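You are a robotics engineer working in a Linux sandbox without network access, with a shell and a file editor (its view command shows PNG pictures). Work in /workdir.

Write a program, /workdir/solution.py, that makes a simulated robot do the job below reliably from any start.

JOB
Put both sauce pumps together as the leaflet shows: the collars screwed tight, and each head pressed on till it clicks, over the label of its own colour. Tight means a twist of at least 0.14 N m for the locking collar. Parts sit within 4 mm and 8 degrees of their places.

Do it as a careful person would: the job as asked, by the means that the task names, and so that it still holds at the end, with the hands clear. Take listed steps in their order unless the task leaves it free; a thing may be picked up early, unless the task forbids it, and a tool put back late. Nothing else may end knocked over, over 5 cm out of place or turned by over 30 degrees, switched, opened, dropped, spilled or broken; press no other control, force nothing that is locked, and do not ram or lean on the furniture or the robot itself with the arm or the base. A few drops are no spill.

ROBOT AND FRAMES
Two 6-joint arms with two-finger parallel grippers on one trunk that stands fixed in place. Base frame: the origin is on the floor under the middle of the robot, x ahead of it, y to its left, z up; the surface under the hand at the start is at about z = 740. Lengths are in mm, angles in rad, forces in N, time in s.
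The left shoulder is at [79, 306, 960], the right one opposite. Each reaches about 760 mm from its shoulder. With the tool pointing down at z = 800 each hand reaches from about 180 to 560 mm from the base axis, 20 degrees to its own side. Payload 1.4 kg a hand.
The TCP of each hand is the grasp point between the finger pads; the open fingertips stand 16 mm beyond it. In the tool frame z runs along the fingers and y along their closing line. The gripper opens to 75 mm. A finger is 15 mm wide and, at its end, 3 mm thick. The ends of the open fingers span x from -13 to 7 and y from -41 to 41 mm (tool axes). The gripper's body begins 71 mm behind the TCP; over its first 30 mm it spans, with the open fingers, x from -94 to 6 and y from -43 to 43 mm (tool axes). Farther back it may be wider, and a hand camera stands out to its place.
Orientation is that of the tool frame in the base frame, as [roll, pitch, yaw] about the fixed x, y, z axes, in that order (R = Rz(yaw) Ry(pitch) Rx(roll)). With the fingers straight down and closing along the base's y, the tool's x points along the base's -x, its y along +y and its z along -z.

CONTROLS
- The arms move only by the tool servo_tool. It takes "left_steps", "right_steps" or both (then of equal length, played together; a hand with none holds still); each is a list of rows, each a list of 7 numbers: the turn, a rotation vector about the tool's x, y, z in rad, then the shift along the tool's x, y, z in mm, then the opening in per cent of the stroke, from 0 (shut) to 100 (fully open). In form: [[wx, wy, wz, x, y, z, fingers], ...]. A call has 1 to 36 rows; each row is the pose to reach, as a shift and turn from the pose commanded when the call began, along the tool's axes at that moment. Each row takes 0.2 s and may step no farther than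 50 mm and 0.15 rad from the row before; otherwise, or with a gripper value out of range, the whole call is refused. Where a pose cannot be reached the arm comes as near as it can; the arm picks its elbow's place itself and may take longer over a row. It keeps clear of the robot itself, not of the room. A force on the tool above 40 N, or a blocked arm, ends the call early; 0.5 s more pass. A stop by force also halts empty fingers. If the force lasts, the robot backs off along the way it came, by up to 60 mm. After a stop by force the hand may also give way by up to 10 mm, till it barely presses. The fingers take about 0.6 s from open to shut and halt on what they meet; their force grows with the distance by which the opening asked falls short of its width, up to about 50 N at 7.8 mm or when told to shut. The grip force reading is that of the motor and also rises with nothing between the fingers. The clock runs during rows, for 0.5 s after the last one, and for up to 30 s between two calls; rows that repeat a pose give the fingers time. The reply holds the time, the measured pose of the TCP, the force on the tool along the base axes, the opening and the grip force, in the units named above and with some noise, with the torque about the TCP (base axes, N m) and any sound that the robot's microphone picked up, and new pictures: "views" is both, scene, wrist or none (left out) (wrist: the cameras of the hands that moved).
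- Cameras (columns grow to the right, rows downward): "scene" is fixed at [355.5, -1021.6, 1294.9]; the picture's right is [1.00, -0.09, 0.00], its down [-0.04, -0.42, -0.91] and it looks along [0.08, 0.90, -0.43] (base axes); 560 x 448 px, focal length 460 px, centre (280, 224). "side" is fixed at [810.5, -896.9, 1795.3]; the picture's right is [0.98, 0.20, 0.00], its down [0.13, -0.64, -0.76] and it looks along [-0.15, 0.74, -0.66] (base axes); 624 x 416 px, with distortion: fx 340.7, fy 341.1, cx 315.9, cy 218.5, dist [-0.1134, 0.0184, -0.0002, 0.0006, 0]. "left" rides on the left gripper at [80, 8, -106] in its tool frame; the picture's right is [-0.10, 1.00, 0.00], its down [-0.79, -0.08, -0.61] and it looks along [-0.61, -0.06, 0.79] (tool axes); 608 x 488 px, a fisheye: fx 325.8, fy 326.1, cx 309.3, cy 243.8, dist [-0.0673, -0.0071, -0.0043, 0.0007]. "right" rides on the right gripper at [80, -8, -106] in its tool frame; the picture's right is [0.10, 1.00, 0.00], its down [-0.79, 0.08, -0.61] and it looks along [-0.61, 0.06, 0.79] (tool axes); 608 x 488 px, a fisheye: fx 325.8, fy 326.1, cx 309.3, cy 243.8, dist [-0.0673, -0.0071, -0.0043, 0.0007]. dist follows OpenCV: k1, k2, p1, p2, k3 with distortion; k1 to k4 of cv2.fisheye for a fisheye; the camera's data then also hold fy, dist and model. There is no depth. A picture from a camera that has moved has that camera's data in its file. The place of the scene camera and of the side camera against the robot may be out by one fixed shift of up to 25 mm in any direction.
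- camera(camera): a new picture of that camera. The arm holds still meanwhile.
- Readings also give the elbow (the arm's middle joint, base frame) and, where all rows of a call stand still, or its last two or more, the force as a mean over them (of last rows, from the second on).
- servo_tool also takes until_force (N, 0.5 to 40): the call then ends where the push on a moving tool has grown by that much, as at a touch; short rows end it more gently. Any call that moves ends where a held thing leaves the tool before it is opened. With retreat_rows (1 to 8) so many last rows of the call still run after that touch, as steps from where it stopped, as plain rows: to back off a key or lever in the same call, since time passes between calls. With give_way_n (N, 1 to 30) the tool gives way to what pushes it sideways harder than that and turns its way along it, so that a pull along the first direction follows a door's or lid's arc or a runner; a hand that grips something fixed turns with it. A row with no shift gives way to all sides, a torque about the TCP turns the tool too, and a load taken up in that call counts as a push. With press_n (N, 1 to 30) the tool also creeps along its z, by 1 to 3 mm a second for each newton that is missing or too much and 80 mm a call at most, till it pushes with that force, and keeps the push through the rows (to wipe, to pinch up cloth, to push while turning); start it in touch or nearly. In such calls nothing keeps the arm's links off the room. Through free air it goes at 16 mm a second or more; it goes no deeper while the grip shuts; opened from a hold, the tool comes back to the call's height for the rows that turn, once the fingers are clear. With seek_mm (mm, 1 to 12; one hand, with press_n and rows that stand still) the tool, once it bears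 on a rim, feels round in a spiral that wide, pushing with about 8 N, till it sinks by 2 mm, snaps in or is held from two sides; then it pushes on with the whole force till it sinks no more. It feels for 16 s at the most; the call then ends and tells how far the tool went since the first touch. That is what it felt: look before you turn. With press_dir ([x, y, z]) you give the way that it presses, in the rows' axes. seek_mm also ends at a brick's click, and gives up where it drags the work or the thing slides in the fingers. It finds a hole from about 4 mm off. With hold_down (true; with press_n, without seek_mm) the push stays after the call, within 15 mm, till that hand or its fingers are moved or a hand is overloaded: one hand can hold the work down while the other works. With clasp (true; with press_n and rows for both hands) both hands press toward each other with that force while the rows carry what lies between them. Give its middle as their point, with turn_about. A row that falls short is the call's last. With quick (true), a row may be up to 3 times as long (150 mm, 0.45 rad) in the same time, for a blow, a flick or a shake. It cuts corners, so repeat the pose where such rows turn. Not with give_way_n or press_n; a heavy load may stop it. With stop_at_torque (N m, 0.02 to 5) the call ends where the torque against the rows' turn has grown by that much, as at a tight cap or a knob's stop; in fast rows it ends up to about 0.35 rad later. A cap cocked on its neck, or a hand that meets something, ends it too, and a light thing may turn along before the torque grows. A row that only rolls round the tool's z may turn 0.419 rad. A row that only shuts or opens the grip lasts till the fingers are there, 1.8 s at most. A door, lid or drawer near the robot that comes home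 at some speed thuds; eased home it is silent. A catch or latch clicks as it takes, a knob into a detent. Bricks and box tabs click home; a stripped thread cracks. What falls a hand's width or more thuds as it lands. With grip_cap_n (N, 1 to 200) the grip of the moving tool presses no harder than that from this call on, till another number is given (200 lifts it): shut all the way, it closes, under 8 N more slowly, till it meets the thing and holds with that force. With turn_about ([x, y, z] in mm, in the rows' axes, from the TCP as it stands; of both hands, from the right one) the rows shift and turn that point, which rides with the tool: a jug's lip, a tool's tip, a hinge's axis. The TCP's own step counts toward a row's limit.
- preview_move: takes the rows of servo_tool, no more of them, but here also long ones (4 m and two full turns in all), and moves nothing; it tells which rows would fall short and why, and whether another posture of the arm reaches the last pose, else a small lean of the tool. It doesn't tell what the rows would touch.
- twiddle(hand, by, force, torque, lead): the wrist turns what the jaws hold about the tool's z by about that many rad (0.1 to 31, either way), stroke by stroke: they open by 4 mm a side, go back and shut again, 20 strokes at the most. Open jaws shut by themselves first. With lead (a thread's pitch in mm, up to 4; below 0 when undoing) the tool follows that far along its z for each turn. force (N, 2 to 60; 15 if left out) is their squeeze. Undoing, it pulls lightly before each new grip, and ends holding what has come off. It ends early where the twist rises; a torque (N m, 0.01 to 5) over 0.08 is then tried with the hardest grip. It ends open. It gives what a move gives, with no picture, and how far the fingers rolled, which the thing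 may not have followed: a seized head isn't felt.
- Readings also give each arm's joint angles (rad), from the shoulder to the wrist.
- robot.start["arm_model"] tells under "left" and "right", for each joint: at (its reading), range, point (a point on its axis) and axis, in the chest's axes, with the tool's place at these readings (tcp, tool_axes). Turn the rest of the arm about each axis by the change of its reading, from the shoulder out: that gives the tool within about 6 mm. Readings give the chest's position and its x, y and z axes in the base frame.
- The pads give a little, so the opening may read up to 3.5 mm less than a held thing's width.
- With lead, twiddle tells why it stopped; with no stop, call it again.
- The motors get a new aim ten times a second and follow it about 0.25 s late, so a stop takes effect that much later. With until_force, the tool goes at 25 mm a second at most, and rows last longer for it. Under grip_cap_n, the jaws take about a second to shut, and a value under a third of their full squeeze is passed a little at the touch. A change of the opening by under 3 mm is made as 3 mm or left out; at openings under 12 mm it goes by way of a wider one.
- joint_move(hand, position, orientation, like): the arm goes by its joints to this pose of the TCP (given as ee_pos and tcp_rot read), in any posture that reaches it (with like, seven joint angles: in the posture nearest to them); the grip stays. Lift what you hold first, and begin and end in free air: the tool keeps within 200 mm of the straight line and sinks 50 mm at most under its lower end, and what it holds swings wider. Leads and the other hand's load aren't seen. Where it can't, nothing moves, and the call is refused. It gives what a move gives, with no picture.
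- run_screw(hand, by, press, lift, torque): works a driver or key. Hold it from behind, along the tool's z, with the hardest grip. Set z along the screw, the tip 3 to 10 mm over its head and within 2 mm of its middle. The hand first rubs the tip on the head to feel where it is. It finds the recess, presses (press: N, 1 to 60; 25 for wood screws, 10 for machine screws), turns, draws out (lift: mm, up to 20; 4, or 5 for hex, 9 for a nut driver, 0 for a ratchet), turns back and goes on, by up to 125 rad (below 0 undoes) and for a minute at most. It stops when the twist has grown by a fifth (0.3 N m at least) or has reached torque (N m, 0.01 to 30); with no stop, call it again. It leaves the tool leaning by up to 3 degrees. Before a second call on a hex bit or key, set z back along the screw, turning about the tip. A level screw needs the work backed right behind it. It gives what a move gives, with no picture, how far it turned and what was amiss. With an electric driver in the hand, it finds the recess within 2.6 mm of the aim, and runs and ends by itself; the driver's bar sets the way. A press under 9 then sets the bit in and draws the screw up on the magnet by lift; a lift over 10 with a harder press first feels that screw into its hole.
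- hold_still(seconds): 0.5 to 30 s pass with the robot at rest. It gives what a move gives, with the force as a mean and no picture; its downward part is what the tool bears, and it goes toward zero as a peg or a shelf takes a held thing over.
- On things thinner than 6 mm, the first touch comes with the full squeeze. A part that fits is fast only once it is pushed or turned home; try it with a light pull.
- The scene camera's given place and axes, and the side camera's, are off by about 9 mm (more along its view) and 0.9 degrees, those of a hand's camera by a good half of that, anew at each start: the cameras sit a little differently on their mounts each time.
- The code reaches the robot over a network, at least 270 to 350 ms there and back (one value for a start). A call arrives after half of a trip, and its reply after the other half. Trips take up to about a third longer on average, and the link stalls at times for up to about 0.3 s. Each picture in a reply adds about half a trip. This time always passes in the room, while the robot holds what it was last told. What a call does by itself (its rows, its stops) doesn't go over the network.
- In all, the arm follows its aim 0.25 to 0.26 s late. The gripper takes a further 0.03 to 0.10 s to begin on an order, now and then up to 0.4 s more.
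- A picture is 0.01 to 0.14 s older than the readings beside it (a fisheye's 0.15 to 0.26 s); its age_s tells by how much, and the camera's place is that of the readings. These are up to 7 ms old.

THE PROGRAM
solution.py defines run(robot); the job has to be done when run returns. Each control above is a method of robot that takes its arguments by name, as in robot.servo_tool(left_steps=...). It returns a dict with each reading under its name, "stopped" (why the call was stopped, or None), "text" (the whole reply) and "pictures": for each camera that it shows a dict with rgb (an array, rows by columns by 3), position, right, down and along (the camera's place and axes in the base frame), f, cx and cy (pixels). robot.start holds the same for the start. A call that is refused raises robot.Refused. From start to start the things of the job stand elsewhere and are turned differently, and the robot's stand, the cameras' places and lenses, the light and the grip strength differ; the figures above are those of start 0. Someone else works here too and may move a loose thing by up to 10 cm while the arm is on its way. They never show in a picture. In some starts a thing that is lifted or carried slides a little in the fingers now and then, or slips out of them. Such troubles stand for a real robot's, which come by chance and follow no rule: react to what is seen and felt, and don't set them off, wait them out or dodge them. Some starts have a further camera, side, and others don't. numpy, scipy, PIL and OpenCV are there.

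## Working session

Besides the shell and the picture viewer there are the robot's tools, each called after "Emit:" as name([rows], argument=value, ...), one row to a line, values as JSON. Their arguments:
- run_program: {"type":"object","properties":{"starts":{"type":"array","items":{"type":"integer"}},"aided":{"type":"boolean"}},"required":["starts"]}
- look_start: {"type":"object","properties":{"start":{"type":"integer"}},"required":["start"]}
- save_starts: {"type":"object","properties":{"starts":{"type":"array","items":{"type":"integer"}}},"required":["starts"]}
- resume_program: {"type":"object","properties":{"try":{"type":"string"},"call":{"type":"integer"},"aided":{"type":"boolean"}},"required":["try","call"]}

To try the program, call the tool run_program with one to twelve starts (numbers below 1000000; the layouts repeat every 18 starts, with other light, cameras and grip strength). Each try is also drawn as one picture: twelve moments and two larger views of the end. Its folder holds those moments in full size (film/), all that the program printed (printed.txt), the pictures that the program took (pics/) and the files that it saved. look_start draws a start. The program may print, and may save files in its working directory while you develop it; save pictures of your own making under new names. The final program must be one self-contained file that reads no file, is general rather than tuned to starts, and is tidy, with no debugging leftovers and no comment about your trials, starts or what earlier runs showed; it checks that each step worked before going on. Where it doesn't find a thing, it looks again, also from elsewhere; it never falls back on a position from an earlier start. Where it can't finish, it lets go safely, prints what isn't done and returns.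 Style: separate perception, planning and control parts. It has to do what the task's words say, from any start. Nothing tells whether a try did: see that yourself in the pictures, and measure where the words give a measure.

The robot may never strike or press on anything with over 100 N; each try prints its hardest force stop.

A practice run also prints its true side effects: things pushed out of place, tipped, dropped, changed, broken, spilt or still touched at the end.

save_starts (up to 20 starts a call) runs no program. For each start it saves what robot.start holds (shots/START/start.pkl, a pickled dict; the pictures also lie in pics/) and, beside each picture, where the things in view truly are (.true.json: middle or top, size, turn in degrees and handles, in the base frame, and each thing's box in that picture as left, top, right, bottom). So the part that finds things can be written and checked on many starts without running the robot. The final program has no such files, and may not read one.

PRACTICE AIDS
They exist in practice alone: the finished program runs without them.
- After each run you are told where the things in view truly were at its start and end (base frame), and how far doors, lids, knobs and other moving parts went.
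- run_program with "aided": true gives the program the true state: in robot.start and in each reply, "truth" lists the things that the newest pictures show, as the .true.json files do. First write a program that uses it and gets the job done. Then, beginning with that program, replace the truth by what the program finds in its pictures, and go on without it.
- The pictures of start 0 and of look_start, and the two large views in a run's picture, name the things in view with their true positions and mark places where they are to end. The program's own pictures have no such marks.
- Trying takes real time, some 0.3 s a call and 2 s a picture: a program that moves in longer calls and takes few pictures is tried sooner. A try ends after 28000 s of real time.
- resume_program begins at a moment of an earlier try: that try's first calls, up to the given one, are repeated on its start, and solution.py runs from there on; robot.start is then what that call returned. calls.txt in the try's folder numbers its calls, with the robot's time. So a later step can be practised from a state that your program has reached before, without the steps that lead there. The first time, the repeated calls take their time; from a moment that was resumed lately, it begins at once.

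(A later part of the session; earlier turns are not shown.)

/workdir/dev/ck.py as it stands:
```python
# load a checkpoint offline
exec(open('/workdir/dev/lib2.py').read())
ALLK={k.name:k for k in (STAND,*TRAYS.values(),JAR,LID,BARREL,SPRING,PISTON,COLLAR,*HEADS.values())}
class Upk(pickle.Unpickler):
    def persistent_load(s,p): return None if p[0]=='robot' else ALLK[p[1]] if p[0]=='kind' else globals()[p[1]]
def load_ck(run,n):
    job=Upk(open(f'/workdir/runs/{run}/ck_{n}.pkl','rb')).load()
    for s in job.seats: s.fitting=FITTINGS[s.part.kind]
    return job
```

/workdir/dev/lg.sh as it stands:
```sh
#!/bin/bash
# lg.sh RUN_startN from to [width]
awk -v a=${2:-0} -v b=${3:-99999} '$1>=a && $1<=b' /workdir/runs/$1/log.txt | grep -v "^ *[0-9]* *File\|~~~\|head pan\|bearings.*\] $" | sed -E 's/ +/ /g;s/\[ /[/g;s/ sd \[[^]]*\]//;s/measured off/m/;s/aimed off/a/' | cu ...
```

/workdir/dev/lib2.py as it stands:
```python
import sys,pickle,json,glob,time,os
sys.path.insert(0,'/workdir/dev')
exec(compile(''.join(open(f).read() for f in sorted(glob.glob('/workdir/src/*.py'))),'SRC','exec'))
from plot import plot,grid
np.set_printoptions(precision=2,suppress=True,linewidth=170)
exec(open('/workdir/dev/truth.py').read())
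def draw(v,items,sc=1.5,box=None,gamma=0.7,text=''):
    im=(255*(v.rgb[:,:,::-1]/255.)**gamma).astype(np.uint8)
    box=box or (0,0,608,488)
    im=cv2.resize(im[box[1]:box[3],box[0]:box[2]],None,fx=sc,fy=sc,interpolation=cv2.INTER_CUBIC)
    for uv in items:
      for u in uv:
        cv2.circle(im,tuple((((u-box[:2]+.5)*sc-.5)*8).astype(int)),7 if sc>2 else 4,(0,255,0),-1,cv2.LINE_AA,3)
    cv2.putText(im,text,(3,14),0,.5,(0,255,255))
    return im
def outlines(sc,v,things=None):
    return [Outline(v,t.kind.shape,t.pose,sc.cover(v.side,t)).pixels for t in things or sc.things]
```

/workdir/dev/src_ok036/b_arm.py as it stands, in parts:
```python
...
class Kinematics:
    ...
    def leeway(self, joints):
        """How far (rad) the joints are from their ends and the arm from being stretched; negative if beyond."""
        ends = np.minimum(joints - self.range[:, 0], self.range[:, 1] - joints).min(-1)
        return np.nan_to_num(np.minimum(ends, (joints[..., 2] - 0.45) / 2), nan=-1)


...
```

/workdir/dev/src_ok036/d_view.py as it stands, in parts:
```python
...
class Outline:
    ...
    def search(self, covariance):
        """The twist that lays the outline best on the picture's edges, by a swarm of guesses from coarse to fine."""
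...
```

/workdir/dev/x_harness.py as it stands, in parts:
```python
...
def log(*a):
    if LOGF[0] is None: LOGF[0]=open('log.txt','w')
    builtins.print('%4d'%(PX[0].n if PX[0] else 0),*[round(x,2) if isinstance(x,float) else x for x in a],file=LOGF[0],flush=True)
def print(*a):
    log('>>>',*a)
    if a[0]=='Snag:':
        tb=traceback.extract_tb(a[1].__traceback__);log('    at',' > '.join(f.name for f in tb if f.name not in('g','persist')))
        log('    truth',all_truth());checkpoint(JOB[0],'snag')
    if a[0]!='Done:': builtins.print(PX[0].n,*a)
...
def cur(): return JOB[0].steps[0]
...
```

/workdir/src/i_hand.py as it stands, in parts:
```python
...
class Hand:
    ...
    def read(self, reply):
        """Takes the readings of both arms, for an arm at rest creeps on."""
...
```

```bash
cd /workdir; cat > dev/dips.py <<'EOF'
import sys,re,glob,collections
R=collections.defaultdict(list)
for d in sorted(sum((glob.glob(f'/workdir/runs/{r}_start*') for r in sys.argv[1].split(',')),[])):
    L=open(d+'/log.txt').read().split('\n');cur=[];felt=None
    for l in L:
        if ' dipped' in l: felt=[float(x) for x in re.findall(r'-?\d+\.?\d*',l.split('off')[1])[:3]]
        elif 'measured' in l and felt:
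            m=[float(x) for x in re.findall(r'-?\d+\.?\d*',l.split('off')[1])[:3]];cur.append('%.1f/%.1f(%.1f)'%(felt[2],m[2],(m[0]**2+m[1]**2)**.5));felt=None
        elif 'Done: fitting' in l:
            k=l.split()[-1] if "'s" in l else re.search(r'fitting the (?:\w+ (?=head))?(\w+)',l).group(1)
            R[k].append(' '.join(cur));cur=[]
for k in sys.argv[2].split(','): print(k,' | '.join(R[k]))
EOF
python dev/dips.py 037 jar,lid,barrel,spring,piston,collar,head; dev/lg.sh 037_start10 750 790 150 | grep -v "look\|truth\|  *a \["
```

```text
jar -7.5/-6.3(1.7) -6.0/-5.9(1.9) | -3.5/-3.8(3.3) | -5.9/-5.5(1.4) | -8.9/-9.3(1.3) | -6.0/-6.1(2.6) | -6.2/-5.6(2.5) -7.7/-7.7(2.9) | -5.0/-4.1(0.7) | -5.5/-5.2(1.8) | -7.7/-8.4(2.6) | -6.9/-7.3(3.1) | -7.2/-7.8(1.4) | -7.5/-7.2(1.2) | 0.3/1.2(0.9) 1.0/1.1(0.3) 0.7/1.0(0.7) 0.7/0.8(0.7) -5.9/-5.8(2.7) | -7.8/-8.1(1.7) | 2.8/1.8(2.1) -7.1/-7.5(1.3) | -6.9/-8.8(2.8) | -4.8/-7.2(1.4) | -5.2/-5.2(2.2) | -6.4/-7.1(2.6)
lid -2.0/-2.7(0.4) | -1.0/-2.8(0.7) -1.7/-0.6(2.0) -2.0/-3.5(0.0) | -0.6/-0.9(1.5) -0.7/-0.5(1.7) -2.5/-2.7(0.3) | -4.2/-4.3(0.7) | -2.1/-2.5(1.1) | -1.6/-2.0(0.8) | -3.2/-2.5(0.9) | -2.8/-3.6(0.7) | -0.9/-1.5(0.5) -0.5/-0.0(0.9) -2.7/-3.4(1.0) | -3.6/-4.0(0.9) | -2.9/-2.4(0.6) | -3.3/-3.6(0.9) | -3.5/-3.8(0.6) | -2.3/-3.0(0.8) | -2.6/-3.9(0.7) | -4.1/-4.3(1.1) | -3.9/-4.5(0.8) | -4.9/-5.3(0.9)
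barrel -0.9/-6.8(0.8) -3.3/-4.4(0.5) | -6.0/-8.0(1.3) | -6.0/-7.0(0.9) | -9.7/-10.2(1.0) | -8.9/-9.6(1.4) | -5.0/-5.5(1.0) | -6.9/-7.8(0.6) | -6.5/-6.0(0.4) | -5.9/-6.4(0.6) | -7.9/-8.2(0.9) | -7.4/-7.6(1.0) | -8.4/-8.8(1.0) | -7.0/-7.9(1.0) | -8.1/-8.4(1.0) | -7.5/-7.0(0.8) | -8.5/-9.3(0.8) | -2.0/-2.8(1.1) -9.9/-11.1(1.2) | -8.0/-8.7(0.9)
spring 1.2/0.1(5.4) -6.1/-7.4(1.3) | -4.6/-5.7(1.1) | -6.2/-7.0(1.0) | -5.9/-6.2(0.9) | -7.2/-6.8(1.8) | -7.4/-8.0(1.5) | -8.5/-8.7(1.0) | -8.3/-9.0(1.9) | -3.9/-4.5(0.7) | -7.9/-8.2(1.6) | -7.8/-8.6(1.6) | -7.2/-7.4(2.0) | -7.7/-8.5(1.1) | -6.6/-7.3(1.0) | -5.5/-5.7(1.2) | -7.4/-7.5(2.0) | -5.1/-6.1(1.9) | -6.9/-7.7(1.7)
piston -0.3/-1.2(1.5) -2.2/-2.7(0.7) -2.7/-3.2(1.1) 0.6/0.1(2.4) -2.4/-2.8(0.9) -2.3/-2.5(1.0) 0.3/0.0(2.4) 0.4/-2.6(0.9) 1.1/1.2(3.3) 1.6/1.3(5.4) 1.2/1.3(3.6) 1.2/1.2(3.6) 1.1/1.2(4.6) 1.6/1.2(3.7) 3.4/1.5(5.6) 0.3/0.5(1.4) -3.0/-3.0(1.5) | -2.5/-2.1(0.3) -2.8/-2.9(0.2) | -4.8/-4.6(0.4) | -4.0/-3.9(1.3) | -2.8/-3.1(0.9) | -4.1/-3.7(0.7) | -6.2/-6.3(1.2) | -4.7/-4.6(0.3) | -2.5/-3.3(0.1) -4.4/-4.9(0.2) | -4.3/-3.9(1.1) | -4.3/-4.1(1.0) | -4.6/-4.6(0.4) | -5.1/-4.7(0.3) | -2.5/-2.7(0.6) -2.9/-2.7(0.3) -3.3/-2.9(0.6) | -3.8/-4.0(0.3) | -4.6/-4.2(0.3) | -3.9/-3.9(0.3) | -5.6/-6.3(0.6)
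collar 1.2/1.6(4.3) -7.7/-8.5(2.8) | -7.0/-8.0(0.1) | -9.0/-9.6(1.4) | -5.9/-6.5(0.1) | -8.8/-9.5(2.6) | -5.6/-6.1(2.8) -4.5/-5.3(2.9) | -8.0/-10.0(1.5) | -8.4/-8.8(1.2) | -9.3/-9.7(1.4) | -8.4/-8.6(2.0) | -5.3/-6.0(0.9) | -8.4/-8.5(1.7) | -5.9/-6.1(0.7) | -7.7/-7.7(1.8) | -4.1/-4.3(0.7) | -7.2/-8.4(0.5) | -6.5/-6.7(1.4) | -7.7/-8.3(1.6)
head -5.5/-5.0(1.4) | -3.1/-2.6(1.5) | -4.1/-2.9(1.5) | -6.6/-6.2(0.9) | -7.3/-6.9(0.6) | -3.2/-2.7(1.1) | -6.6/-5.9(0.1) | -7.0/-7.0(1.2) | -2.8/-2.8(0.8) | -5.1/-5.3(0.8) | -3.9/-4.0(0.6) | -1.6/-1.2(0.3) -7.0/-7.0(2.2) | -6.7/-5.9(0.4) | -4.5/-3.4(1.4) | -4.5/-3.2(3.2) | -5.5/-4.9(1.7) | -7.0/-6.7(0.4) | -7.3/-6.9(1.7)
 754 dipped off [1.7 -0.9 0.4] rot [0.1 0. 0.1] at mouth [1.63 -0.9 ] F [-1.3 -1.3 0.3] M [-0.01 0.08 -0.01]
 756 m [0.7 -0.6 -2.6] rot [0.2 0.6 -0.6] q 0.51 st 0.3 | pis [433 96 929] y-44 t2 bar [432 97 834] y-142 t0
 757 >>> Snag: the piston does not go in
 757 at do > enter
 757 CHECKPOINT snag t 2156.8 wall 3103 cpu 192
 761 SET DOWN [527. -285. 744.]
 763 SHIFTED piston
 767 lowered (0, 2) off [94.8 -382. -147. ] rot [-0.2 0.3 -52. ] F [-0.3 0.4 4.4] M [0. 0.09 -0.05]
 771 TAKE piston right at [523. -285. 744.] tilt 0 pitch 40 cost 2.9 h 60
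 781 gripped 10.7 23.8 place [45.5 0. 62.6] F [-0.7 0.5 -0.8] M [0.02 -0.01 -0.05]
 788 m [-2.2 -2.5 8.9] rot [-2.4 1.1 3. ] q 0.61 st 0.1 | pis [430 96 940] y-48 t2 bar [431 97 834] y-142 t0
```

```bash
cd /workdir; dev/lg.sh 037_start10 786 900 160 | grep -v "truth\|bearings" | sed -E 's/ look / /;s/\*//g' | grep -v "^ [0-9]* [lr] " | cut -c1-150; cat > /tmp/q.py <<'EOF'
exec(open('/workdir/dev/ck.py').read())
job=load_ck('037_start10',924);h=job.handler.worker
print(h.side,h.joints,h.kinematics.leeway(h.joints),h.landing_lag*1e3,h.travel_lag*1e3)
EOF
python /tmp/q.py
```

```text
 788 m [-2.2 -2.5 8.9] rot [-2.4 1.1 3. ] q 0.61 st 0.1 | pis [430 96 940] y-48 t2 bar [431 97 834] y-142 t0
 793 a [0.8 -1.6 4.1] rot [0.2 -0.2 -0.2] at mouth [0.51 -2.08]
 795 m [0.3 -1.2 4.5] rot [0.2 -0.2 -0.8] q 0.53 st 0.1 | pis [432 96 936] y-51 t1 bar [431 97 834] y-142 t0
 803 a [1.9 -0.1 5.9] rot [0.6 -0.5 -0.3] at mouth [1.47 -0.7 ]
 804 dipped off [3. -2.1 1.1] rot [0.3 -0.1 -0.5] at mouth [2.9 -2.25] F [-3. -2.4 2.9] M [-0.08 0.07 -0.05]
 806 m [2.6 -2.1 1.2] rot [0.5 0.3 -0.9] q 0.63 st 0.1 | pis [435 94 933] y-51 t1 bar [431 97 834] y-142 t0
 810 a [2.2 0. 7.2] rot [0.7 -0.7 0. ] at mouth [1.63 -0.69]
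 812 m [3.5 -1.1 8. ] rot [0.8 -0.6 -0.1] q 0.57 st 0.1 | pis [435 95 939] y-51 t2 bar [431 97 834] y-142 t0
 820 a [2.8 0.1 6.9] rot [0.7 -0.5 -0.2] at mouth [2.32 -0.56]
 821 dipped off [4.7 -2.9 1.6] rot [0.2 -0.1 -0.6] at mouth [4.59 -3.06] F [-3.2 -3. 2.3] M [-0.05 0.06 -0.03]
 823 m [4.4 -3.2 1.3] rot [0.2 0.4 -0.4] q 0.61 st 0.2 | pis [437 94 933] y-51 t0 bar [431 97 834] y-142 t0
 826 a [1.5 1.7 7.5] rot [0.7 -0.5 0.2] at mouth [0.91 0.92]
 828 m [3.6 0. 7.6] rot [0.6 -0.6 0.5] q 0.61 st 0.2 | pis [435 97 939] y-51 t1 bar [431 97 834] y-142 t0
 836 a [1. -0.3 7.8] rot [0.6 -0.5 -0.1] at mouth [0.46 -1.04]
 837 dipped off [2.7 -2.7 1.2] rot [0.2 -0.1 -0.5] at mouth [2.64 -2.83] F [-1.1 -0.8 2.1] M [-0.07 0.03 -0.01]
 839 m [2.4 -2.7 1.3] rot [0.1 0.3 -1.3] q 0.59 st 0.3 | pis [435 94 933] y-52 t1 bar [431 97 834] y-142 t0
 844 a [0.7 0.3 6.7] rot [0.6 -0.3 -0. ] at mouth [0.18 -0.34]
 846 m [2.4 -1.1 7.1] rot [0.6 -0.4 -0.2] q 0.60 st 0.3 | pis [434 95 939] y-51 t1 bar [431 97 834] y-142 t0
 850 a [0.7 0.1 5.9] rot [0.4 -0.6 -0.2] at mouth [0.27 -0.53]
 851 dipped off [2.9 -2.8 1.2] rot [0.1 -0.2 -0.4] at mouth [2.77 -2.92] F [-1.1 -0.9 1.9] M [-0.08 0.07 -0.02]
 853 m [2.5 -2.6 1.2] rot [-0.1 0.1 -0.7] q 0.57 st 0.3 | pis [435 94 933] y-52 t1 bar [431 97 834] y-142 t0
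 856 a [0.8 1.4 6.6] rot [0.8 -0.6 0.2] at mouth [0.3 0.69]
 858 m [2.1 -0.3 6.8] rot [0.8 -0.6 0.2] q 0.60 st 0.4 | pis [434 96 938] y-51 t2 bar [431 97 834] y-142 t0
 866 a [2.3 -0.9 7.2] rot [0.6 -0.5 -0.2] at mouth [1.79 -1.66]
 867 dipped off [3.2 -2.2 1.1] rot [0.3 -0.1 -0.4] at mouth [3.07 -2.35] F [-2.2 -1.1 3. ] M [-0.06 0.02 -0.01]
 869 m [3.7 -2.7 1.2] rot [0.2 -0.1 -0.1] q 0.63 st 0.4 | pis [435 94 933] y-52 t1 bar [431 97 834] y-142 t0
 875 a [1.6 -0.6 5.6] rot [0.5 -0.3 -0.2] at mouth [1.19 -1.14]
 877 SHIFTED piston
 877 m [2.7 -2.9 4.1] rot [0.7 -0.5 0.1] q 0.56 st 0.4 | pis [435 94 935] y-55 t1 bar [431 97 834] y-142 t0
 885 a [1. 0.2 6.1] rot [0.5 -0.5 -0.1] at mouth [0.57 -0.44]
 886 dipped off [2.8 -1.5 1.6] rot [0.3 -0.3 -0.3] at mouth [2.71 -1.7 ] F [-2.1 -0.7 2.4] M [-0.07 0.06 -0.05]
 888 m [3.6 -1. 1.2] rot [0.3 -0. 0.3] q 0.63 st 0.4 | pis [436 96 933] y-56 t1 bar [432 97 834] y-142 t0
 891 a [2. -1. 6.9] rot [0.5 -0.6 -0.2] at mouth [1.53 -1.72]
 893 m [3.8 -2.6 7.4] rot [0.6 -0.7 -0.3] q 0.61 st 0.4 | pis [435 94 939] y-57 t2 bar [432 97 834] y-142 t0
right [0.81 0.56 1.22 0.63 1.58 0.02] 0.38512882414628946 [[ 17.72   0.    -9.54   0.    -4.41  11.87]
 [ 24.79 -15.46   0.    14.64   1.45   8.04]] [[  0.6  -25.     0.57   6.41   3.97   9.  ]
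 [  7.02 -23.04  11.87   6.84  -7.54   2.05]]
```

```bash
cd /workdir; cat > /tmp/q.py <<'EOF'
exec(open('/workdir/dev/ck.py').read())
np.set_printoptions(precision=0,suppress=True,linewidth=200)
run=sys.argv[1]
for n in sorted(int(f.split('_')[-1][:-4]) for f in glob.glob(f'runs/{run}/ck_*'))[1:]:
    job=load_ck(run,n)
    print(n,*[(s[0],(h.travel_lag.mean(0)*1e3).round().astype(int).tolist(),(h.landing_lag.mean(0)*1e3).round().astype(int).tolist()) for s,h in job.hands.items()])
EOF
python /tmp/q.py 037_start10 | awk 'NR<14 || NR%3==0'; grep -n "joint_move" runs/037_start10/calls.txt; grep -h "left the tool" runs/037_start10/log.txt | cut -c1-420 | head -2; python /tmp/q.py 037_start11 | awk 'NR%3==0'
```

```text
48 ('l', [-1, -1, -2, -1, 0, -2], [0, 0, 0, 0, 0, 0]) ('r', [0, -1, 1, -2, -1, -1], [0, 0, 0, 0, 0, 0])
51 ('l', [-2, 0, -3, 0, 1, -1], [0, 0, 0, 0, 0, 0]) ('r', [0, 0, -1, -1, -1, -1], [0, 0, 0, 0, 0, 0])
123 ('l', [-2, -4, 0, -2, 0, -1], [0, -1, -3, 0, -1, -1]) ('r', [-1, -2, -1, 0, 0, 0], [1, 2, -6, 0, 3, -1])
168 ('l', [-2, -3, -1, 0, 0, 0], [1, -1, -6, 2, 2, -2]) ('r', [0, -1, 0, 1, 1, 1], [1, 2, -6, 0, 3, -1])
182 ('l', [-1, -2, -7, 2, 0, 0], [1, 3, -8, 4, 2, 0]) ('r', [0, -1, 0, 1, 1, 1], [1, 2, -6, 0, 3, -1])
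234 ('l', [-1, -3, -8, 3, -1, -1], [0, -1, -6, -2, 0, 0]) ('r', [-1, -6, 2, 2, 7, -3], [1, 2, -6, 0, 3, -1])
279 ('l', [-1, -2, -3, 0, 0, -1], [0, -1, -6, -2, 0, 0]) ('r', [-1, -17, 15, 2, 9, -7], [-4, -7, 10, -4, 16, -16])
335 ('l', [-1, -3, -1, -1, 1, 0], [1, -1, -4, -2, 0, 1]) ('r', [-2, -18, 12, 4, 12, -7], [-4, -7, 10, -4, 16, -16])
355 ('l', [-1, -2, -1, -2, 1, 1], [1, -1, -4, -2, 0, 1]) ('r', [-2, -22, 12, 3, 12, -11], [-12, -12, 8, -1, 11, -11])
432 ('l', [-3, -6, 4, -1, 5, 3], [1, -1, -4, -2, 0, 1]) ('r', [-1, -9, -2, -2, 4, -1], [-2, -3, -8, -7, 8, -9])
457 ('l', [-5, -12, 13, -4, 8, 1], [-8, -8, 10, -3, 5, -1]) ('r', [-1, -8, -2, -3, 4, 0], [-2, -3, -8, -7, 8, -9])
520 ('l', [-1, -8, 1, -4, 2, 2], [1, -3, -8, -4, -1, -1]) ('r', [1, -12, 2, -2, 1, 1], [-2, -3, -8, -7, 8, -9])
594 ('l', [-1, -4, -1, -1, 1, 0], [1, -3, -8, -4, -1, -1]) ('r', [3, -20, 11, 2, 0, 3], [20, -12, 9, -1, -2, 9])
757 ('l', [0, 0, -4, 3, 1, 1], [1, 1, -4, 0, -1, -1]) ('r', [5, -24, 5, 6, -2, 4], [16, -9, -2, 4, -1, 9])
1040 ('l', [-1, -3, -3, 2, 1, 1], [1, 0, -5, 0, -1, 0]) ('r', [4, -24, 10, 6, -4, 3], [16, -8, -4, 7, -2, 8])
1274 ('l', [1, -2, -3, 4, 1, 2], [2, -1, -3, 0, 0, 1]) ('r', [5, -21, 8, 8, -2, 0], [18, -10, 2, 3, 0, 8])
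1516 ('l', [1, -1, -6, 5, 1, 1], [2, 0, 1, -2, -1, 1]) ('r', [3, -21, 12, 6, -5, 0], [17, -12, 22, 1, -5, 8])
186:186 597.1 s joint_move
359:359 1068.4 s joint_move
461:461 1364.7 s joint_move
 182    ! servo_tool stopped in row 7 (left hand): the held thing left the tool; the commanded pose is now the measured one ['stopped in row 7 (left hand): the held thing left the tool; the commanded pose is now the measured one'] 39.6 69.6
 355    ! servo_tool stopped in row 6 (right hand): the held thing left the tool; the commanded pose is now the measured one ['stopped in row 6 (right hand): the held thing left the tool; the commanded pose is now the measured one'] 70.3 10.7
110 ('l', [-1, -3, 0, -1, 0, -1], [0, 0, 1, -2, 1, 0]) ('r', [0, 2, 1, 1, -2, 0], [0, 0, 0, 0, 0, 0])
224 ('l', [0, -3, -1, 1, 2, -1], [-1, -1, -2, 2, 1, 0]) ('r', [0, -3, 4, -3, -5, -2], [0, 2, -4, 1, 1, -1])
330 ('l', [0, -4, -1, 0, 1, 0], [0, -5, 2, -2, 0, -1]) ('r', [0, -1, 3, -2, -1, 2], [1, -1, 3, 2, 0, 0])
448 ('l', [0, -1, 0, -1, 0, 1], [0, 0, -2, -1, 0, -1]) ('r', [-1, -2, 0, 0, 0, -1], [0, 0, 2, 2, 1, -1])
569 ('l', [-1, -1, 1, 0, 0, -1], [1, 0, 0, -2, 2, -2]) ('r', [-1, 1, -1, 2, 0, -1], [1, -2, 4, 0, 1, 1])
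868 ('l', [0, 2, -2, -1, 3, 3], [3, 1, 1, -2, 0, 0]) ('r', [-1, -2, 4, -2, -1, -1], [1, 1, 0, 4, 0, 0])
```

```bash
cd /workdir; grep -B6 "Done: fitting.*spring" runs/037_start*/log.txt | grep "look\|SHIFT" | sed -E 's/runs.037_start//;s/.log.txt-//;s/ +/ /g' | grep -o "^[0-9]* [0-9]* look [lr]\|\*spring:[0-9./]*\|SHIFTED.*" | tr '\n' ' ' | sed -E 's/ ([0-9]+ [0-9]+ look)/\n\1/g' | awk '{split($5,a,":");split(a[2],b,"/"); if (b[1]>0.38 || $6) print}' | head -30
```

```text
10 588 look r *spring:0.67/12
10 592 look l *spring:0.47/26
11 404 look l *spring:0.93/10
11 442 look r *spring:0.50/11
11 446 look l *spring:0.48/23
13 358 look r *spring:0.61/12
13 363 look r *spring:0.43/30
13 404 look r *spring:0.38/29 SHIFTED FAR spring
13 405 look l *spring:0.57/41
14 333 look r *spring:0.55/13
14 337 look l *spring:0.45/20
14 374 look r *spring:0.43/20 SHIFTED FAR spring
14 375 look l *spring:0.61/34
15 389 look r *spring:0.65/11
15 393 look l *spring:0.46/20
4 335 look r *spring:0.80/8
4 339 look l *spring:0.43/14
4 373 look l *spring:0.61/12
5 377 look r *spring:0.54/27 SHIFTED FAR spring
5 378 look l *spring:0.66/33
5 413 look l *spring:0.75/14
6 308 look l *spring:0.51/10
6 344 look r *spring:0.68/10
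6 348 look l *spring:0.44/17
7 326 look l *spring:0.75/12
7 360 look l *spring:0.78/10
```

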